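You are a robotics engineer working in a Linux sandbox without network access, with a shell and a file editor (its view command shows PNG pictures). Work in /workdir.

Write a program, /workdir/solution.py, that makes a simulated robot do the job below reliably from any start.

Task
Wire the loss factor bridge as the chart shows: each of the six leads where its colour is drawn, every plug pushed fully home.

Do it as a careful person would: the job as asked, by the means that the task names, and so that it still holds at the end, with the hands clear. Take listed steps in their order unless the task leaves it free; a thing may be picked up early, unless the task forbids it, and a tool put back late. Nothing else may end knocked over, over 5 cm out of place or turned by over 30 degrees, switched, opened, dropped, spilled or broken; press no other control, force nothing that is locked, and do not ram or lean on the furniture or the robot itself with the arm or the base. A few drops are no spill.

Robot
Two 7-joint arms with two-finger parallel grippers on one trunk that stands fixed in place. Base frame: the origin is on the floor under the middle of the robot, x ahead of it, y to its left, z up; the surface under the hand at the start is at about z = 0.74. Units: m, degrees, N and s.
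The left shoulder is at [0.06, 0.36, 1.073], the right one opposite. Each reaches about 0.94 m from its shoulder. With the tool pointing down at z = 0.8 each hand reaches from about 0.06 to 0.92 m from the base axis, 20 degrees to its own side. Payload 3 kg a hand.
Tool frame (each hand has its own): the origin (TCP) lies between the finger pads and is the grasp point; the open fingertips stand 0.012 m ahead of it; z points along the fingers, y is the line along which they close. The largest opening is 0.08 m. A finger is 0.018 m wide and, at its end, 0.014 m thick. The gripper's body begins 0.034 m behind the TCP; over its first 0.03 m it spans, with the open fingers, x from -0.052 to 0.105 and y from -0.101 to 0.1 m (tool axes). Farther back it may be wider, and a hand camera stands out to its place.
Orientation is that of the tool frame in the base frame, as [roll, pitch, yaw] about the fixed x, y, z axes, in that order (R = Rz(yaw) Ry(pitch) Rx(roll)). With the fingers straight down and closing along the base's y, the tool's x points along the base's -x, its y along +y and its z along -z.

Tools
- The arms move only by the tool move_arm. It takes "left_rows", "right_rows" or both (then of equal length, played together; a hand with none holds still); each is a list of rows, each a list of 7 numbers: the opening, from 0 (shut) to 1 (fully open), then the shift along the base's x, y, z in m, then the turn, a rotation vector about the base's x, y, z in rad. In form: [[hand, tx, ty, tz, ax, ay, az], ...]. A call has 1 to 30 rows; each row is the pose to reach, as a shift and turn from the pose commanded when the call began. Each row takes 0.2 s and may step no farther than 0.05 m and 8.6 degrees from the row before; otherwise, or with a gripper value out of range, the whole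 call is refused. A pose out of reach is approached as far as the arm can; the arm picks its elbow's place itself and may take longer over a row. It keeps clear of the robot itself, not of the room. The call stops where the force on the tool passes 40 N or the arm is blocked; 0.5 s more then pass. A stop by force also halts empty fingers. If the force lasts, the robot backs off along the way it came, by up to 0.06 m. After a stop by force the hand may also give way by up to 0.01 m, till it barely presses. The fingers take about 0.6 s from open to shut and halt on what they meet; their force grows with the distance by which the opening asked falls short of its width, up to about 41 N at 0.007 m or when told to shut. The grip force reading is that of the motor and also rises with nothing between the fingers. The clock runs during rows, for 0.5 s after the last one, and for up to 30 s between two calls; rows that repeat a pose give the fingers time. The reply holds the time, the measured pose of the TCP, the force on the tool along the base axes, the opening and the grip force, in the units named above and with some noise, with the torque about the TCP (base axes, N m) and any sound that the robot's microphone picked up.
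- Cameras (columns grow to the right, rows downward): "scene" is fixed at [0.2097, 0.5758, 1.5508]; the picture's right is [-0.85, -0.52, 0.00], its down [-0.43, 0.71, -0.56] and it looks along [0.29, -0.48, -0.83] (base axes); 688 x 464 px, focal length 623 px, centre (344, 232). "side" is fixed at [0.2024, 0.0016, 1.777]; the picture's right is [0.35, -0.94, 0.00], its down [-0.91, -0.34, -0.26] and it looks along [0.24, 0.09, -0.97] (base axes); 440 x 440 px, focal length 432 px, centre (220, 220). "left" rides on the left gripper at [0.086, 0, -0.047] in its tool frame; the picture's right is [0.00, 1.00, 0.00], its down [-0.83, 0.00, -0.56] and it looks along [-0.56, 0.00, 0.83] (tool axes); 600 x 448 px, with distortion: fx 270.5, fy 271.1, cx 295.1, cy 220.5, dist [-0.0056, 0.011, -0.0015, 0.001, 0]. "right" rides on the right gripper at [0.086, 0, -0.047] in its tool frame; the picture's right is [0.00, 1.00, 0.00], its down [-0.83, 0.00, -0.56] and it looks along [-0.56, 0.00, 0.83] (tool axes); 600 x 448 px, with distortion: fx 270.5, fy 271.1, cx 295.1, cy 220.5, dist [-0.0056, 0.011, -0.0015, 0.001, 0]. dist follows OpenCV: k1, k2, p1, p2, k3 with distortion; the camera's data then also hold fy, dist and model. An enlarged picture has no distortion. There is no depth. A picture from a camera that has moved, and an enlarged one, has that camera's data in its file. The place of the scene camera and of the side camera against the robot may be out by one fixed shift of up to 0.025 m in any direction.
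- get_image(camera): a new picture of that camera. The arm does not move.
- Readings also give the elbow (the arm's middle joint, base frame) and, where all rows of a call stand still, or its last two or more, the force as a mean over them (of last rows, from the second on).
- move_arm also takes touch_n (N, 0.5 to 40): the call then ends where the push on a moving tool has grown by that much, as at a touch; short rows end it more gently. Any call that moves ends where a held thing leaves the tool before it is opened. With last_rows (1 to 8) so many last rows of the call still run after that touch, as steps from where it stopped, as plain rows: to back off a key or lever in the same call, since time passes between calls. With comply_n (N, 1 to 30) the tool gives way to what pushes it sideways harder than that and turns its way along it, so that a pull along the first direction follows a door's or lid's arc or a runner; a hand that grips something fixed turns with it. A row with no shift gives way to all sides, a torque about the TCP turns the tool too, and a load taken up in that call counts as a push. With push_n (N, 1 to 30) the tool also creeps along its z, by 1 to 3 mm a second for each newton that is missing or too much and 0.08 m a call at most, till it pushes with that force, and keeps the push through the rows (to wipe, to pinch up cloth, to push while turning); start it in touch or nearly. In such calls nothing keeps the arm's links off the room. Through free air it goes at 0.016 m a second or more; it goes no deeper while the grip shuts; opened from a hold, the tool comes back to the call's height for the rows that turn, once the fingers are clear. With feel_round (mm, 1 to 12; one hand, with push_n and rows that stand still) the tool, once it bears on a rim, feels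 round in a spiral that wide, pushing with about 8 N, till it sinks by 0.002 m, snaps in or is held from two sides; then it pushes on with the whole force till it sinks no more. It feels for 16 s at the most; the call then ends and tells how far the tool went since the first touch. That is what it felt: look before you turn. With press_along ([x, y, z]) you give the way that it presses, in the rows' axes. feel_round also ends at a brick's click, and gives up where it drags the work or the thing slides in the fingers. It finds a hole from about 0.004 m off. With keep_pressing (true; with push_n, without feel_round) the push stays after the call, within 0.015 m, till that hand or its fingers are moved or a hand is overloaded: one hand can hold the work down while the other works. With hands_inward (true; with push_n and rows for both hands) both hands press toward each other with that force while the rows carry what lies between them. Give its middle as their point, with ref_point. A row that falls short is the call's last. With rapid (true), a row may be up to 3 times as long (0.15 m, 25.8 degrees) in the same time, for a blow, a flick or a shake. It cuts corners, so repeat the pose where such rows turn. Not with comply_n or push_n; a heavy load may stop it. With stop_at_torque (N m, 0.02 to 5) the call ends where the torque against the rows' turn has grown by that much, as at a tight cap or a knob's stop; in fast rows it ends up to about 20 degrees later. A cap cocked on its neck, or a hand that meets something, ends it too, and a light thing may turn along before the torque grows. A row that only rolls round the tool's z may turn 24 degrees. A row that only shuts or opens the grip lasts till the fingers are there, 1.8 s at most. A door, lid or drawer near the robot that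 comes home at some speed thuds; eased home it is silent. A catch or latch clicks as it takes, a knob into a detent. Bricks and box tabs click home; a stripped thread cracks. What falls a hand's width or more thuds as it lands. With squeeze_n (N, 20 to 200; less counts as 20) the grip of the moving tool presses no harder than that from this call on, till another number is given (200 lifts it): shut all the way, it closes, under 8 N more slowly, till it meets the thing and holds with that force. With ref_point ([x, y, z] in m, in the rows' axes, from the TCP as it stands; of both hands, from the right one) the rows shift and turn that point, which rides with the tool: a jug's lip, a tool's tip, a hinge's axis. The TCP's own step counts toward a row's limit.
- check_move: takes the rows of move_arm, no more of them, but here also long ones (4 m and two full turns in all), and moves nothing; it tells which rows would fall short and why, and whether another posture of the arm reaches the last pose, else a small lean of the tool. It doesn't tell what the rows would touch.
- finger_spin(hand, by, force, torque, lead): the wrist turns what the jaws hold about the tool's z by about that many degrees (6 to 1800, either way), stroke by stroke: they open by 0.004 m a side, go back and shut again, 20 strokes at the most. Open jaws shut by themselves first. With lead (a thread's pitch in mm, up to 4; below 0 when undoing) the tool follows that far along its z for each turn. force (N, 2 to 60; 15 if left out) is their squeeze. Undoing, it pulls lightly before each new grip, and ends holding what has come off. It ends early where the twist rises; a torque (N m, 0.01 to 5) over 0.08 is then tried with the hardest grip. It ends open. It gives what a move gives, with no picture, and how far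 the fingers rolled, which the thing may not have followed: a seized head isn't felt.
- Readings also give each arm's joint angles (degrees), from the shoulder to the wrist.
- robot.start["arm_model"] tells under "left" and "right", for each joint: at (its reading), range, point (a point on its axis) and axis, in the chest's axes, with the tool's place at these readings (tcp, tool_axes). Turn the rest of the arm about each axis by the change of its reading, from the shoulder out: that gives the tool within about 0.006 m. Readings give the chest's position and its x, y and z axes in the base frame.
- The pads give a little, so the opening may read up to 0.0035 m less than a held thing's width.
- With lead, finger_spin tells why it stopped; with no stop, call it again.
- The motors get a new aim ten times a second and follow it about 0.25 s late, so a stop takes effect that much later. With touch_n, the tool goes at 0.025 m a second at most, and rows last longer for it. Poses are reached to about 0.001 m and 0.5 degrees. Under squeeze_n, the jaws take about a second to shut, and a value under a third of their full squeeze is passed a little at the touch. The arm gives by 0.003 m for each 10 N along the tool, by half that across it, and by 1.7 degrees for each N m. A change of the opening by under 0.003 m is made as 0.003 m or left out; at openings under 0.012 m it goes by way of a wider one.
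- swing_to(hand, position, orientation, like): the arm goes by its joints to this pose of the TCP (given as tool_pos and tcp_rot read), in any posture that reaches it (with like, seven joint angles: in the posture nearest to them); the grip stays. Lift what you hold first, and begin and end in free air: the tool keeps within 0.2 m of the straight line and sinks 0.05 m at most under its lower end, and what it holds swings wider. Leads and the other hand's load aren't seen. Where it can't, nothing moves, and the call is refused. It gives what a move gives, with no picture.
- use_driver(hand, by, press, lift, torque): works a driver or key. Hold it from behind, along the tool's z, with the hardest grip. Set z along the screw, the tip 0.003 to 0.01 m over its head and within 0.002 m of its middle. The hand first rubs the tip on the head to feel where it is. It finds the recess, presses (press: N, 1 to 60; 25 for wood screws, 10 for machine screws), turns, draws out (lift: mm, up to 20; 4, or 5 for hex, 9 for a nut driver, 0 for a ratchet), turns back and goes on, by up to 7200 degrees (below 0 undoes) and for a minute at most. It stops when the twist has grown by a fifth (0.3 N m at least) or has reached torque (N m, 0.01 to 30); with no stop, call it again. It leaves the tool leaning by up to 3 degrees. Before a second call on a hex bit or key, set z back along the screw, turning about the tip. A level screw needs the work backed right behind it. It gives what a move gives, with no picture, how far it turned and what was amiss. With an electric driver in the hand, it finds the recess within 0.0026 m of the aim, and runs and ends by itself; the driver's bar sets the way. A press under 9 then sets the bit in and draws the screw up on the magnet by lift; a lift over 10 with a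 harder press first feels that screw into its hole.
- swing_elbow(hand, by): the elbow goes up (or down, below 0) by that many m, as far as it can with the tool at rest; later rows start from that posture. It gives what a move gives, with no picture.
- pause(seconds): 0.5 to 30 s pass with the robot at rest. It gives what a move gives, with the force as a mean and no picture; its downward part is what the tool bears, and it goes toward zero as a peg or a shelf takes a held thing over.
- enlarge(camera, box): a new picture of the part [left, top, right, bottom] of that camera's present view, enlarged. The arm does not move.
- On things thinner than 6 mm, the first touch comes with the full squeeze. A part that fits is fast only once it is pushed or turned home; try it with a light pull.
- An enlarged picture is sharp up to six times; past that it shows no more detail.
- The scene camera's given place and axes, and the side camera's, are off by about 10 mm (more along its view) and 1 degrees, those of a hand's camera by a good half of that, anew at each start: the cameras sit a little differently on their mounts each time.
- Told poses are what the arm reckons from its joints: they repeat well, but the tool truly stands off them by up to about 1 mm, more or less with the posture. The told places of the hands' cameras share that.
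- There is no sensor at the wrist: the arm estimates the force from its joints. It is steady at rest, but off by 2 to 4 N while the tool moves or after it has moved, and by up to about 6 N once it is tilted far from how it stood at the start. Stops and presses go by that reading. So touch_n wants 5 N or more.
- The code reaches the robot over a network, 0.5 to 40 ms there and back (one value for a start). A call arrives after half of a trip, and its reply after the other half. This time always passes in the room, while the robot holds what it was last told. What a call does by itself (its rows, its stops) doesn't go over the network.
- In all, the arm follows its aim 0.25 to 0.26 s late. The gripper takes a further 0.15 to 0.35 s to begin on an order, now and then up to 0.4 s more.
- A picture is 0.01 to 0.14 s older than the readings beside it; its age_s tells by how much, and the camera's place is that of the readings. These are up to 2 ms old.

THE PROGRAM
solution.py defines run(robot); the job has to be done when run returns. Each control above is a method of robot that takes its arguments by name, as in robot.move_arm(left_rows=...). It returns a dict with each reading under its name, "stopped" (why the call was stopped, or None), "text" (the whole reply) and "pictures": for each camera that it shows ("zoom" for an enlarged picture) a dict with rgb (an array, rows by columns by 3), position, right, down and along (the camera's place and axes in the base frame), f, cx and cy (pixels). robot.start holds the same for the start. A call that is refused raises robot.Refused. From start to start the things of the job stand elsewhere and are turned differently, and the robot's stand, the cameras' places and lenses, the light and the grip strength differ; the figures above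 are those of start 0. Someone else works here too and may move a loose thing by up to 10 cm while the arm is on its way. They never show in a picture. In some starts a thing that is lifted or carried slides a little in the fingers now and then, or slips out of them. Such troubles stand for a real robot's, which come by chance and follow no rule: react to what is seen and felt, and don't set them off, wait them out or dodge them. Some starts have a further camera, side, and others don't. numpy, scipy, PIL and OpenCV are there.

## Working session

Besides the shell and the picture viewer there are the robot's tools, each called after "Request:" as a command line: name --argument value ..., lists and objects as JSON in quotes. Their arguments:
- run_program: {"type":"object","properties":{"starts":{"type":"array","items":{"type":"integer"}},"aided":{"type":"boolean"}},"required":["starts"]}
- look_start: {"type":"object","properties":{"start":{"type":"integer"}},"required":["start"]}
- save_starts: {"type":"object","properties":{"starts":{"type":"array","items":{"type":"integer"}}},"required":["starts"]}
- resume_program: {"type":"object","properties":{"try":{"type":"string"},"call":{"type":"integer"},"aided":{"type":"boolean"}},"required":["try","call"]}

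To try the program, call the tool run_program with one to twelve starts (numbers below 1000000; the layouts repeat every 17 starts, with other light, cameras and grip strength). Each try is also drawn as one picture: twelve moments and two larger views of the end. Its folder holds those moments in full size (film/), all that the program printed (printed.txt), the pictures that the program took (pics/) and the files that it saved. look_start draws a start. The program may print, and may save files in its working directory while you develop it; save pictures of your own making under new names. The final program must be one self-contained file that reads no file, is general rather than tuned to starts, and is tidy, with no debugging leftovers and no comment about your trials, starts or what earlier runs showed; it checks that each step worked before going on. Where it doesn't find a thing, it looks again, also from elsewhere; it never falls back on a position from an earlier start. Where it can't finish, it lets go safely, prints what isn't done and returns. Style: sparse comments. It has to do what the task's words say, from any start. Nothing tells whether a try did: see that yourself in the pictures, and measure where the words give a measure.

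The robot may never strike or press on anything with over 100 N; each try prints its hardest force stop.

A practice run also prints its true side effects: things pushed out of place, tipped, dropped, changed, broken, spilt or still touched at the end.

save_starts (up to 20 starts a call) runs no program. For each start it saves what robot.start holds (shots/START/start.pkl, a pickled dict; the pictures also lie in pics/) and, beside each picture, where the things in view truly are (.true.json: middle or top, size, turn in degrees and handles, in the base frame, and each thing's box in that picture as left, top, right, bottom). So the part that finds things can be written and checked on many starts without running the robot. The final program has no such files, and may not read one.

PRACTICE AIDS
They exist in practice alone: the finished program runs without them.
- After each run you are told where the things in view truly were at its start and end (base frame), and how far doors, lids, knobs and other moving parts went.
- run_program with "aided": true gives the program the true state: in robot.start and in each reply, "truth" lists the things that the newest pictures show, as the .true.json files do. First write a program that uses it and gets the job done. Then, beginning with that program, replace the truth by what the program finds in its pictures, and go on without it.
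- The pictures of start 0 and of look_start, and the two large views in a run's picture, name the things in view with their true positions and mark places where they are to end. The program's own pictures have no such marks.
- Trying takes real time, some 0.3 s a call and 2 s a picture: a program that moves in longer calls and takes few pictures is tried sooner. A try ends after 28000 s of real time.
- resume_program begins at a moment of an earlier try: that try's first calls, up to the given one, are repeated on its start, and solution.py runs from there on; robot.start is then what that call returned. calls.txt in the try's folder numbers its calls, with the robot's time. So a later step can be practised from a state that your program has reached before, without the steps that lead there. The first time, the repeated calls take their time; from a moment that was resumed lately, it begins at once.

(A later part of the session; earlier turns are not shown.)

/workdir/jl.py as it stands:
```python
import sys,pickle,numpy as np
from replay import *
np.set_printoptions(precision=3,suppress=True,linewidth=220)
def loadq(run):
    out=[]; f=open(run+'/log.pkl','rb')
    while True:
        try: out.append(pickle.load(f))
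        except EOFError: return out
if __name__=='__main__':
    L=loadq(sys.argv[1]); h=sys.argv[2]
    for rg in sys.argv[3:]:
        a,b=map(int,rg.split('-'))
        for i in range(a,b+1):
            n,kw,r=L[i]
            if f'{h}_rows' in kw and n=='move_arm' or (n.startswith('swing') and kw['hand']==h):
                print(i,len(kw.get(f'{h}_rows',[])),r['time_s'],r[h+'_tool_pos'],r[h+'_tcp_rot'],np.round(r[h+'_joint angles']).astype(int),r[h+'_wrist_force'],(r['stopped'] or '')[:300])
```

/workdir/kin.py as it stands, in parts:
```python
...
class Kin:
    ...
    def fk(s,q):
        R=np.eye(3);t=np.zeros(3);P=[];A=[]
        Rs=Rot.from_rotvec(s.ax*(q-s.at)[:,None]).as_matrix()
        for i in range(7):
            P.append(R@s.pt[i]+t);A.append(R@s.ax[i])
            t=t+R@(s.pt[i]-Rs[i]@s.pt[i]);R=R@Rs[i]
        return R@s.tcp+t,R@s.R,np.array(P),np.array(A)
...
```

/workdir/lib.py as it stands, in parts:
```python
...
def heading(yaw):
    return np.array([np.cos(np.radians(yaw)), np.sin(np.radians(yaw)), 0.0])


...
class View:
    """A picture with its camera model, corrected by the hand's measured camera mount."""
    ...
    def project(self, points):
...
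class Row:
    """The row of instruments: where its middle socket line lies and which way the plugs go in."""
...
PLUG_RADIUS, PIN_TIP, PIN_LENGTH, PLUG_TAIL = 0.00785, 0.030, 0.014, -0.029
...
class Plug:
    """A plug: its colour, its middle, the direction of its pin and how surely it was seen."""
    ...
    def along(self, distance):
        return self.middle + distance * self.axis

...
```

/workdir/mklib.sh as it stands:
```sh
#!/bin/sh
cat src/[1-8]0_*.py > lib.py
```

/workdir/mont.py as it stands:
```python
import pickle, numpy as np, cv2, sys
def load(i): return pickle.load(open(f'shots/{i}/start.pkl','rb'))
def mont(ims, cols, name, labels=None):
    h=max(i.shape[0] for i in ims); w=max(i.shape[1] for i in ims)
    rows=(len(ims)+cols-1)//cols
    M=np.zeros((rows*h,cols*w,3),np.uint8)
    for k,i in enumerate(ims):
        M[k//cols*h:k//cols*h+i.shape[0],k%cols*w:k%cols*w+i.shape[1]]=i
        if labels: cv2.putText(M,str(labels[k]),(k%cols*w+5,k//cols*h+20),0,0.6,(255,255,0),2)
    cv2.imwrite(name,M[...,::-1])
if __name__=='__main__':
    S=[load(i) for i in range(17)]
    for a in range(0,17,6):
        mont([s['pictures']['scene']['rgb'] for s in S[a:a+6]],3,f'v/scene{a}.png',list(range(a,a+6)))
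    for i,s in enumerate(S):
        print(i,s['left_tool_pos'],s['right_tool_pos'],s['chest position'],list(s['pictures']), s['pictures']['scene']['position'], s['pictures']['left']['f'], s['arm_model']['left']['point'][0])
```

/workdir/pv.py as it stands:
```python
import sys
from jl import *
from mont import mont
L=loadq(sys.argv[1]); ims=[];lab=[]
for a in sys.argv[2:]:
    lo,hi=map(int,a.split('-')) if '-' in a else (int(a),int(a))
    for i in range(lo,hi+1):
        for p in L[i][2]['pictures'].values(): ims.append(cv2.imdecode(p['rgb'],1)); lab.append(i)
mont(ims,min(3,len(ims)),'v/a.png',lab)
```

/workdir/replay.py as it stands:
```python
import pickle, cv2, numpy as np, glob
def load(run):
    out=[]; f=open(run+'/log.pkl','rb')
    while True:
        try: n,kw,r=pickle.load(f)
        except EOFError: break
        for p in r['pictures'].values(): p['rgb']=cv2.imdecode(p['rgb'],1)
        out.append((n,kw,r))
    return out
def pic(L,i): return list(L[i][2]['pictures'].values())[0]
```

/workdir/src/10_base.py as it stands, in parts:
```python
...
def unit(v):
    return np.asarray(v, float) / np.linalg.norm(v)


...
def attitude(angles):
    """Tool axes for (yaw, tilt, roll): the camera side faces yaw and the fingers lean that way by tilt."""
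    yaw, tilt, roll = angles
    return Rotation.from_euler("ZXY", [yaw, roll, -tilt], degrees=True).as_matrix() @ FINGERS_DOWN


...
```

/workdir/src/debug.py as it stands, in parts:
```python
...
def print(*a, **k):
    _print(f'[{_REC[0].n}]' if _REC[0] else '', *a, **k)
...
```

View /workdir/v/b.png

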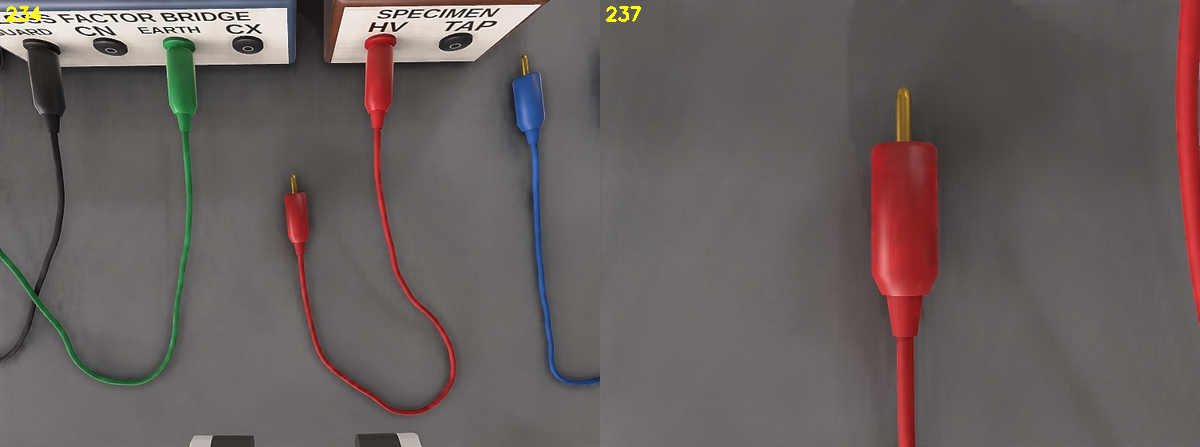

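View /workdir/v/a.png

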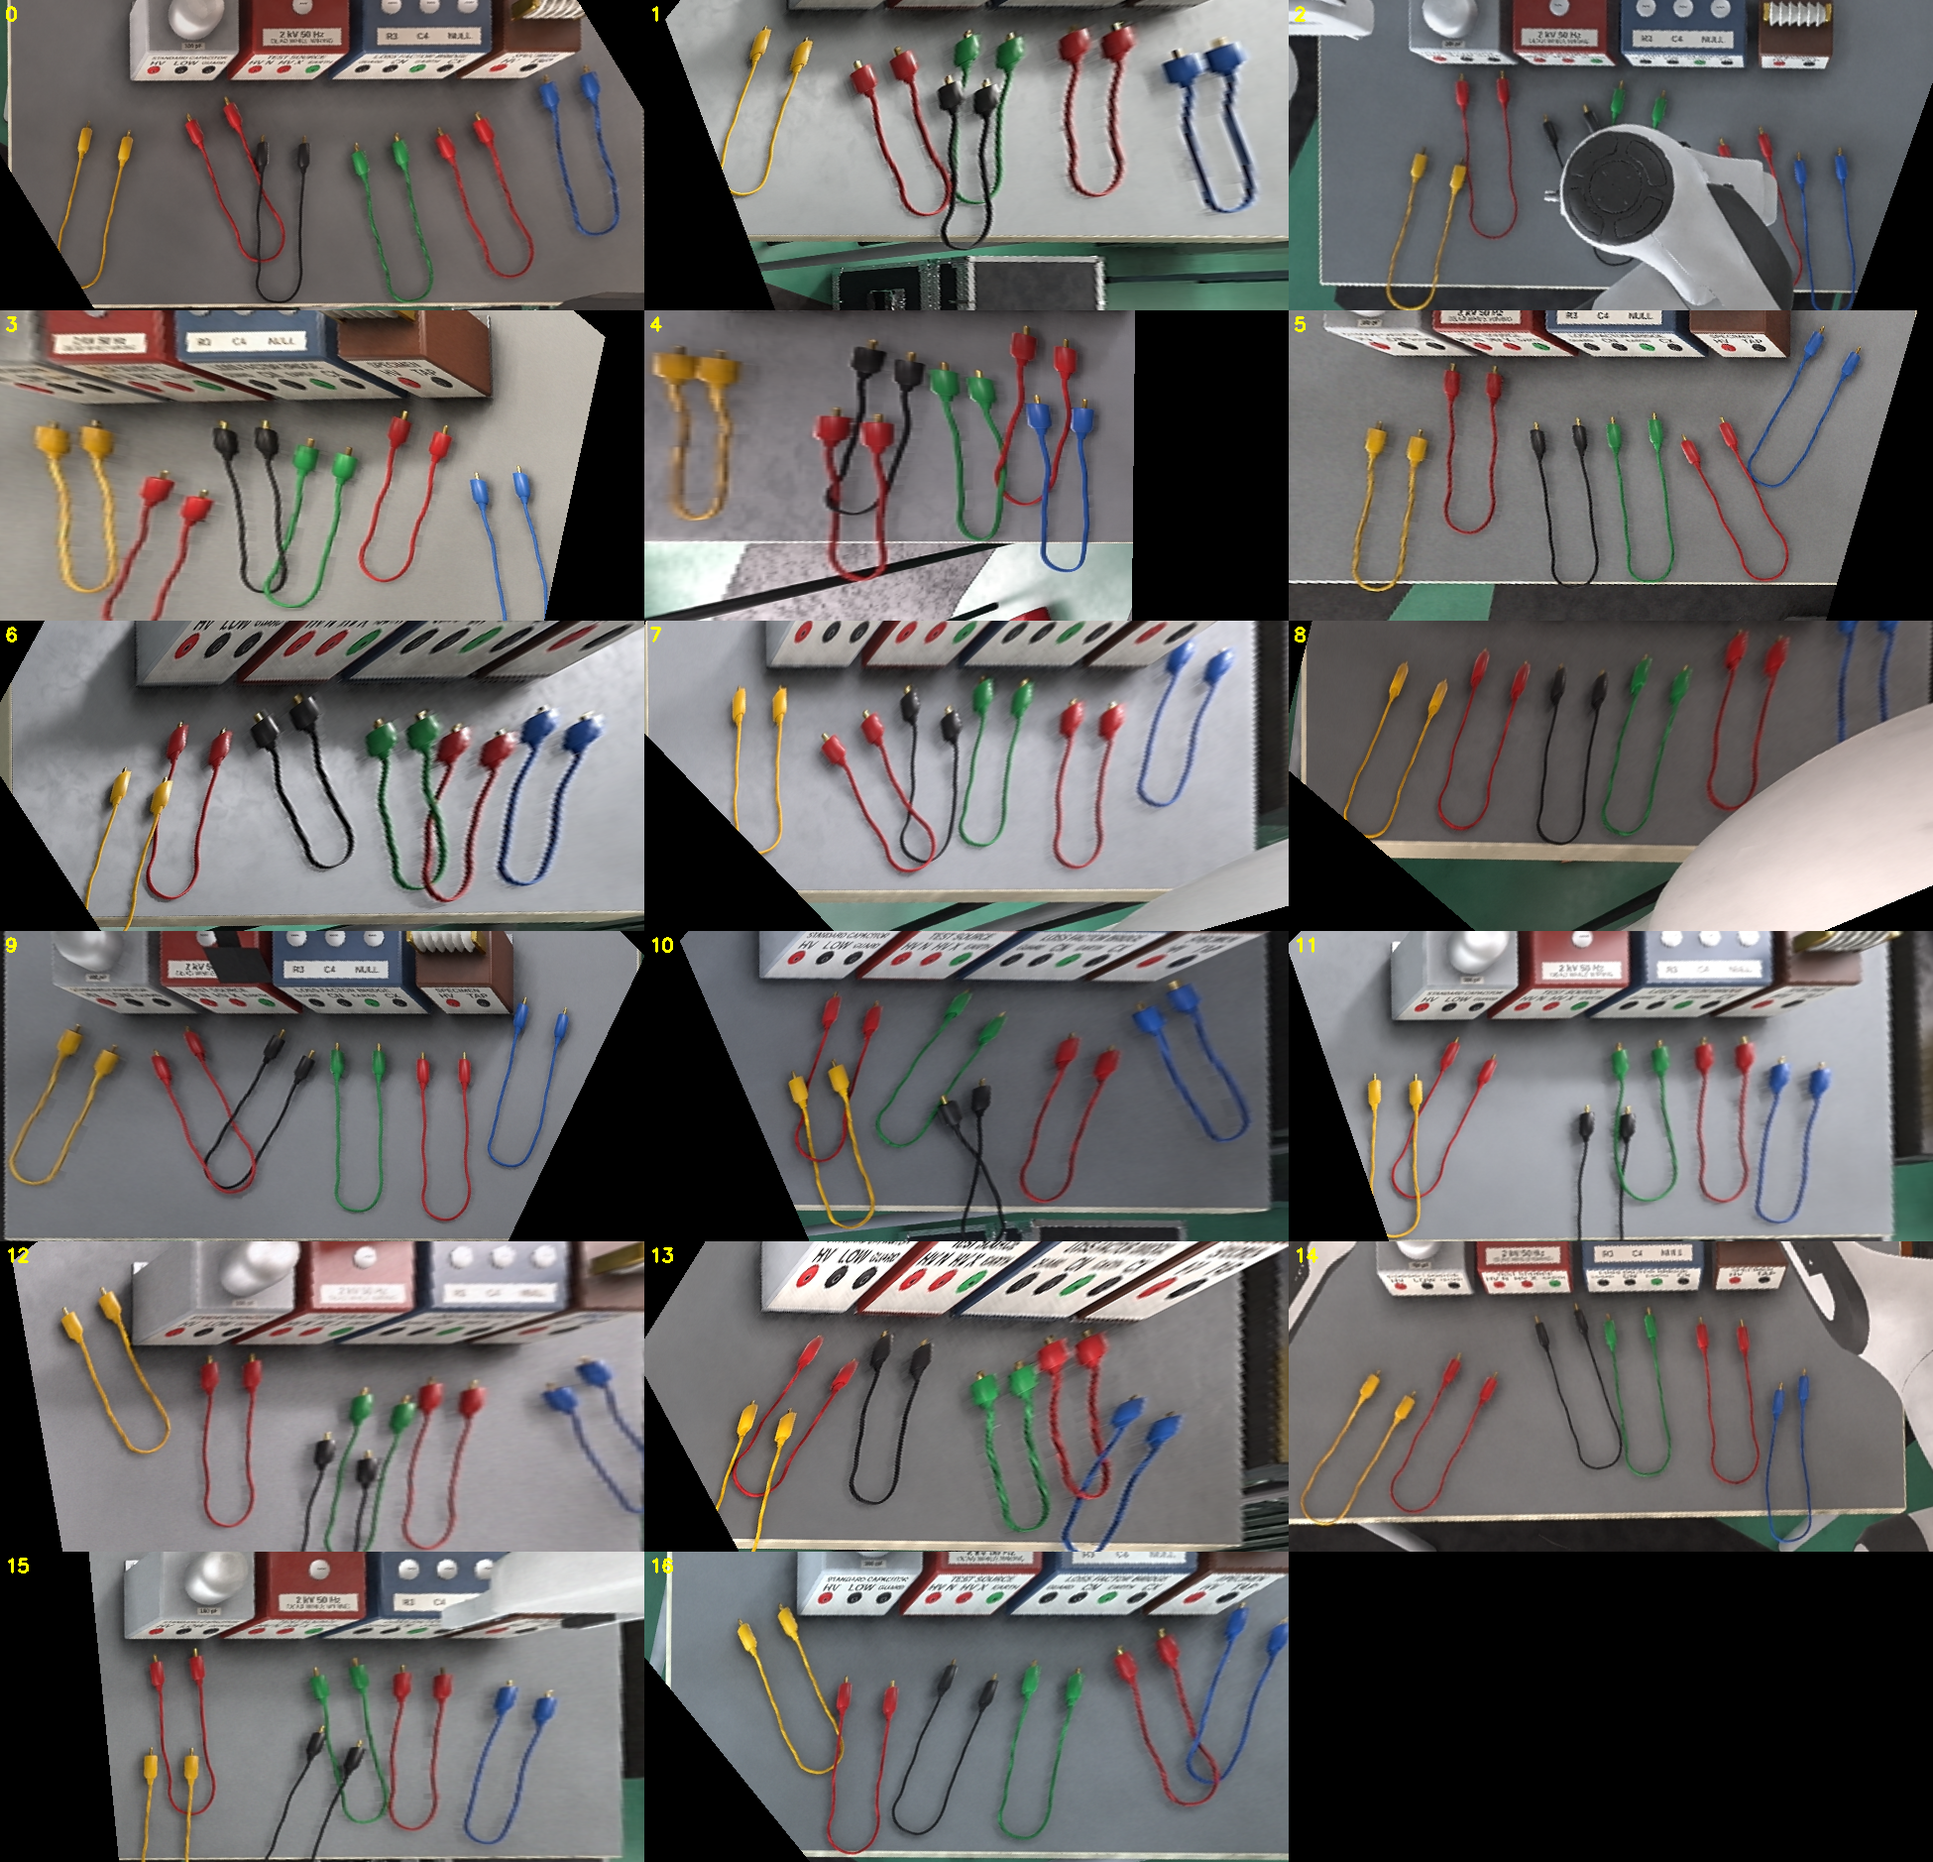

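```bash
cd /workdir
cat > t8.py <<'E'
import numpy as np,pickle,lib as S
from kin import Kin
from scipy.spatial.transform import Rotation as Rot
np.set_printoptions(precision=3,suppress=True,linewidth=220)
s=pickle.load(open('shots/0/start.pkl','rb')); k=Kin(s['arm_model']['left'])
print(np.array(s['arm_model']['left']['point']),np.array(s['arm_model']['left']['axis']))
SH=np.array([0.06,0.36,1.073])
def swivel(P):
    w=S.unit(P[5]-SH); e=P[3]-SH; up=S.unit(S.UP-w*w[2]); out=np.cross(up,w)
    return np.arctan2(e@out,e@up)
def ik(p,R,sw,q):
    q=q.copy()
    for _ in range(60):
        x,Q,P,A=k.fk(q); s0=swivel(P)
        e=np.r_[p-x,0.3*Rot.from_matrix(R@Q.T).as_rotvec(),0.2*(sw-s0)]
        if np.linalg.norm(e)<5e-4: return q,P
        g=[(swivel(k.fk(q+1e-4*np.eye(7)[i])[2])-s0)/1e-4 if i<4 else 0 for i in range(7)]
        J=np.r_[np.cross(A,x-P).T,0.3*A.T,0.2*np.array([g])]
        d=J.T@np.linalg.solve(J@J.T+1e-5*np.eye(7),e); d*=min(1,0.3/np.abs(d).max()); q+=d
    return None,None
q0=np.radians([-66,71,73,146,-132,57,-92.])
print(k.fk(q0)[2],np.degrees(swivel(k.fk(q0)[2])))
for sw in (35,50,65):
  print('swivel',sw)
  for p in ([0.42,0.45],[0.42,0.2],[0.42,-0.05],[0.55,0.45],[0.55,0.1],[0.55,-0.15],[0.7,0.4],[0.7,0.0]):
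    o=[]
    qa,P=ik(np.r_[p,0.76],S.attitude((0,35,0)),np.radians(sw),q0)
    for yaw in (-70,-35,0,35,70,110):
        q=qa
        for y in np.linspace(0,yaw,4):
            if q is not None: q,_=ik(np.r_[p,0.76],S.attitude((y,35,0)),np.radians(sw),q)
        if q is None: o.append(' '*20); continue
        m=np.degrees(np.minimum(q-k.lo,k.hi-q)); d=np.degrees(q); o.append('%4.0f(j%d)%5.0f%4.0f   '%(m.min(),m.argmin()+1,d[4],d[5]))
    print(p,'\t',''.join(o),None if qa is None else (np.degrees(qa).round().astype(int),P[3].round(2)))
E
python3 t8.py
```

```text
[[0.06  0.36  0.   ]
 [0.06  0.36  0.   ]
 [0.061 0.36  0.316]
 [0.143 0.346 0.316]
 [0.525 0.284 0.252]
 [0.525 0.284 0.252]
 [0.612 0.269 0.145]] [[ 0.     0.    -1.   ]
 [ 0.123  0.992  0.   ]
 [-0.004  0.001 -1.   ]
 [ 0.162  0.987 -0.   ]
 [-0.918  0.151  0.366]
 [ 0.162  0.987 -0.   ]
 [ 0.     0.     1.   ]]
[[0.06  0.36  1.073]
 [0.06  0.36  1.073]
 [0.182 0.633 1.176]
 [0.257 0.608 1.153]
 [0.41  0.287 0.986]
 [0.41  0.287 0.986]
 [0.458 0.189 0.901]] 68.50530726186702
swivel 35
[0.42, 0.45] 	  -17(j5) -181 -28    -54(j5) -218  -0     -3(j5) -167  23     16(j4) -143  47     20(j4) -114  62     30(j4)  -84  69    (array([ -91,   42,   53,  151, -167,   23,  -66]), array([0.12, 0.61, 1.27]))
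[0.42, 0.2] 	  -44(j5) -208  -1      1(j5) -163  24     20(j4) -139  48     24(j4) -110  62     33(j4)  -84  70     43(j4)  -60  73    (array([ -45,   40,   57,  154, -139,   48,  -47]), array([0.28, 0.48, 1.29]))
[0.42, -0.05] 	   24(j5) -140   8     32(j5) -132  34     47(j4) -110  54     49(j2)  -86  69     45(j2)  -64  79     42(j2)  -43  83    (array([   3,   47,   49,  127, -110,   54,  -47]), array([0.33, 0.29, 1.25]))
[0.55, 0.45] 	                       30(j6) -106  -3     15(j5) -149  19     34(j5) -130  43     41(j4) -105  60     51(j2)  -77  73    (array([ -72,   48,   47,  131, -149,   19,  -77]), array([0.2 , 0.6 , 1.24]))
[0.55, 0.1] 	   31(j6)  -88  -2     25(j5) -139  18     41(j5) -123  43     50(j2)  -99  61     47(j2)  -76  74     42(j2)  -53  83    (array([ -23,   48,   48,  127, -123,   43,  -59]), array([0.33, 0.41, 1.24]))
[0.55, -0.15] 	   34(j2)  -77   5     38(j2) -110  26     39(j2)  -99  50     35(j2)  -80  70     25(j2)  -62  90                        (array([ 15,  60,  41,  95, -99,  50, -68]), array([0.34, 0.23, 1.18]))
[0.7, 0.4] 	  -66(j7)    3  26     15(j7)  -55  -0     42(j2) -122  17     45(j2) -112  42     44(j2)  -92  62     38(j2)  -69  80    (array([ -50,   57,   41,  107, -122,   17,  -95]), array([0.29, 0.55, 1.19]))
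[0.7, 0.0] 	  -20(j7)  -15   9     33(j2)  -97  14     37(j2) -102  38     35(j2)  -87  61     25(j2)  -70  82                        (array([  -2,   62,   39,   90, -102,   38,  -82]), array([0.37, 0.32, 1.16]))
swivel 50
[0.42, 0.45] 	  -45(j7)  -52  20     27(j4) -122   9      7(j5) -157  29     15(j4) -145  56     18(j4) -119  74     30(j4)  -91  83    (array([-104,   56,   56,  153, -157,   29,  -92]), array([0.06, 0.66, 1.21]))
[0.42, 0.2] 	   30(j4) -124   9     10(j5) -154  30     18(j4) -141  57     23(j4) -116  75     33(j4)  -92  83     42(j2)  -70  84    (array([ -56,   53,   62,  156, -141,   57,  -58]), array([0.28, 0.55, 1.23]))
[0.42, -0.05] 	   35(j5) -129  18     31(j5) -133  44     40(j2) -116  66     38(j2)  -95  81     35(j2)  -75  89     32(j2)  -55  91    (array([  -8,   59,   60,  128, -116,   66,  -52]), array([0.36, 0.33, 1.2 ]))
[0.55, 0.45] 	  -47(j7)  -38  23     34(j2) -102   9     23(j5) -141  27     32(j5) -132  53     40(j4) -111  72     39(j2)  -86  85    (array([ -85,   60,   56,  134, -141,   27,  -97]), array([0.16, 0.65, 1.19]))
[0.55, 0.1] 	   33(j2)  -95  10     30(j5) -134  28     37(j5) -127  53     39(j2) -107  73     37(j2)  -86  85     33(j2)  -65  92    (array([ -34,   60,   59,  129, -127,   53,  -67]), array([0.34, 0.46, 1.2 ]))
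[0.55, -0.15] 	   26(j2)  -91  16     30(j2) -116  36     31(j2) -108  60     28(j2)  -92  79     20(j2)  -76  95                        (array([   6,   68,   54,   95, -108,   60,  -70]), array([0.36, 0.26, 1.14]))
[0.7, 0.4] 	  -46(j7)  -28  29     29(j2)  -80  12     32(j2) -123  27     35(j2) -119  53     34(j2) -102  73     30(j2)  -81  89    (array([ -61,   67,   53,  110, -123,   27, -106]), array([0.27, 0.6 , 1.15]))
[0.7, 0.0] 	    4(j7)  -53  17     26(j2) -105  24     29(j2) -111  48     27(j2)  -99  70     20(j2)  -83  89                        (array([ -11,   70,   52,   91, -111,   48,  -85]), array([0.38, 0.36, 1.13]))
swivel 65
[0.42, 0.45] 	  -34(j7)  -70  33     24(j4) -116  21     13(j5) -151  36     13(j4) -147  64     17(j4) -125  86     30(j4)  -98  96    (array([-115,   69,   57,  155, -151,   36, -112]), array([-0.01,  0.67,  1.14]))
[0.42, 0.2] 	   26(j2) -118  21     15(j5) -149  38     16(j4) -144  66     21(j4) -122  87     30(j2)  -99  96     28(j2)  -78  97    (array([ -64,   67,   64,  158, -144,   66,  -69]), array([0.26, 0.6 , 1.16]))
[0.42, -0.05] 	   23(j2) -127  29     26(j2) -136  53     27(j2) -123  77     26(j2) -104  92     24(j2)  -85 100     22(j2)  -66 100    (array([ -15,   72,   67,  129, -123,   77,  -57]), array([0.38, 0.37, 1.14]))
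[0.55, 0.45] 	  -33(j7)  -60  34     23(j2) -104  21     26(j5) -138  37     28(j5) -136  63     29(j2) -118  84     27(j2)  -95  97    (array([ -94,   73,   61,  136, -138,   37, -112]), array([0.11, 0.68, 1.13]))
[0.55, 0.1] 	   21(j2) -101  22     24(j2) -134  37     27(j2) -131  64     27(j2) -115  84     25(j2)  -96  96     22(j2)  -76 102    (array([ -41,   72,   65,  131, -131,   64,  -75]), array([0.34, 0.51, 1.14]))
[0.55, -0.15] 	   16(j2) -100  26     19(j2) -123  45     20(j2) -118  69     19(j2) -104  88     13(j2)  -90 102                        (array([   0,   79,   64,   96, -118,   69,  -73]), array([0.38, 0.29, 1.1 ]))
[0.7, 0.4] 	  -33(j7)  -50  37     19(j2)  -92  23     21(j2) -126  37     23(j2) -126  63     23(j2) -112  83     20(j2)  -93  98    (array([ -69,   78,   62,  112, -126,   37, -115]), array([0.24, 0.63, 1.1 ]))
[0.7, 0.0] 	   12(j7)  -72  26     16(j2) -113  33     19(j2) -120  57     18(j2) -111  79     14(j2)  -97  95                        (array([ -18,   80,   63,   92, -120,   57,  -90]), array([0.38, 0.39, 1.09]))
```

```bash
cd /workdir && cat > src/45_cables.py <<'E'


CABLE_LENGTH = 0.44
SHARES = np.linspace(0, 1, 45)[:, None]
BLEND = np.array([1, 5, 10, 10, 5, 1]) * SHARES ** np.arange(6) * (1 - SHARES) ** np.arange(5, -1, -1)


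def cable_between(first, second):
    """The likely course, seen from above, of a lead's cable between its two plugs."""
    a, b = first.along(PLUG_TAIL)[:2], second.along(PLUG_TAIL)[:2]
    back_a, back_b = -first.axis[:2], -second.axis[:2]
    back = (back_a + back_b) / 2
    curves = np.array([BLEND @ [a, a + 0.3 * depth * back_a, 0.75 * a + 0.25 * b + depth * back,
                                0.25 * a + 0.75 * b + depth * back, b + 0.3 * depth * back_b, b]
                       for depth in np.arange(0.02, 0.36, 0.01)])
    return curves[np.abs(np.linalg.norm(np.diff(curves, axis=1), axis=2).sum(1) - CABLE_LENGTH).argmin()]


def chance_of_cover(cable, plug):
    """How likely a cable that is foreseen along this course will lie over or close beside the plug."""
    run = np.r_[0, np.linalg.norm(np.diff(cable, axis=0), axis=1).cumsum()]
    doubt = 0.012 + 0.12 * np.minimum(run, run[-1] - run)
    body = np.array([plug.along(s)[:2] for s in (-0.02, -0.005, 0.01)])
    distance = np.linalg.norm(cable[:, None] - body, axis=2).min(1)
    return float((np.minimum(0.02 / doubt, 1) * np.exp(-(np.maximum(distance - 0.013, 0) / doubt) ** 2)).max())


def encloses(cable, plug):
    return cv2.pointPolygonTest(cable.astype(np.float32), tuple(map(float, plug.middle[:2])), False) > 0
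E
./mklib.sh; cat > t9.py <<'E'
import lib as S, numpy as np, cv2
from jl import *
from mont import mont
ims=[]
def run(r,calls,mount,row,leads):
    L=loadq(r); row=S.Row(row)
    for i,ls in zip(calls,leads):
        p=list(L[i][2]['pictures'].values())[0]; p['rgb']=cv2.imdecode(p['rgb'],1)
        v=S.View(p,mount[i]); im=v.rgb.copy()
        for e in ls:
            P=[S.Plug('x',row.sockets[k]-0.016*row.inward,row.inward) if isinstance(k,int) else S.Plug('x',[k[0],k[1],0.748],S.heading(k[2])) for k in e]
            c=S.cable_between(*P); run_=np.r_[0,np.linalg.norm(np.diff(c,axis=0),axis=1).cumsum()]
            z=0.742+(P[0].middle[2]-0.742)*np.clip(1-run_/0.13,0,1)+(P[1].middle[2]-0.742)*np.clip(1-(run_[-1]-run_)/0.13,0,1)
            for u in v.project(np.c_[c,z]): cv2.circle(im,(int(u[0]),int(u[1])),1,(255,255,255),-1)
        ims.append(im)
ml=np.r_[np.radians([0.54,-0.24,0.33]),-0.0053,-0.0067,0.0072]; mr=np.r_[np.radians([-0.25,0.33,-0.01]),0.0003,0.001,0.0036]
L=loadq('runs/010_start13'); print([i for i,(n,kw,r) in enumerate(L) if n=='enlarge' and kw['box']==[70,0,530,345]][:20])
import collections
M=collections.defaultdict(lambda:ml)
idx=[i for i,(n,kw,r) in enumerate(L) if n=='enlarge' and kw['box']==[70,0,530,345]]
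for i in idx: M[i]=ml if L[i][1]['camera']=='left' else mr
run('runs/010_start13',[idx[5],idx[6],idx[8],idx[9],idx[11],288],M,[0.6269,0.1162,0.7798,0.001],
 [[(0,(0.527,0.2985,-23))],[(0,3)],[(2,6)],[(2,6),((0.5134,0.0686,9),8)],[(5,8),((0.571,-0.045,5),10)],[(5,8),(4,10)]])
mont(ims,3,'v/a.png')
E
python3 t9.py; cat >> t8.py <<'E'
print('----')
for p,a in (([0.48,0.56,1.03],(25,20,0)),([0.45,0.33,1.0],(35,25,0))):
    q,P=ik(np.array(p),S.attitude(a),np.radians(55),q0); print(np.degrees(q).round(),P[3])
E
python3 t8.py | tail -2
```

```text
[19, 21, 38, 40, 43, 70, 98, 123, 149, 174, 202, 231, 259, 288, 304, 320, 337, 353, 369, 371]
[-133.   55.  111.  146.  -69.   57. -134.] [-0.048  0.59   1.278]
[-107.   59.  119.  159.  -79.   72.  -83.] [0.056 0.621 1.269]Traceback (most recent call last):
  File "/workdir/t9.py", line 22, in <module>
    run('runs/010_start13',[idx[5],idx[6],idx[8],idx[9],idx[11],288],M,[0.6269,0.1162,0.7798,0.001],
    ~~~^^^^^^^^^^^^^^^^^^^^^^^^^^^^^^^^^^^^^^^^^^^^^^^^^^^^^^^^^^^^^^^^^^^^^^^^^^^^^^^^^^^^^^^^^^^^^
     [[(0,(0.527,0.2985,-23))],[(0,3)],[(2,6)],[(2,6),((0.5134,0.0686,9),8)],[(5,8),((0.571,-0.045,5),10)],[(5,8),(4,10)]])
     ^^^^^^^^^^^^^^^^^^^^^^^^^^^^^^^^^^^^^^^^^^^^^^^^^^^^^^^^^^^^^^^^^^^^^^^^^^^^^^^^^^^^^^^^^^^^^^^^^^^^^^^^^^^^^^^^^^^^^^
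  File "/workdir/t9.py", line 12, in run
    c=S.cable_between(*P); run_=np.r_[0,np.linalg.norm(np.diff(c,axis=0),axis=1).cumsum()]
      ^^^^^^^^^^^^^^^
AttributeError: module 'lib' has no attribute 'cable_between'
```

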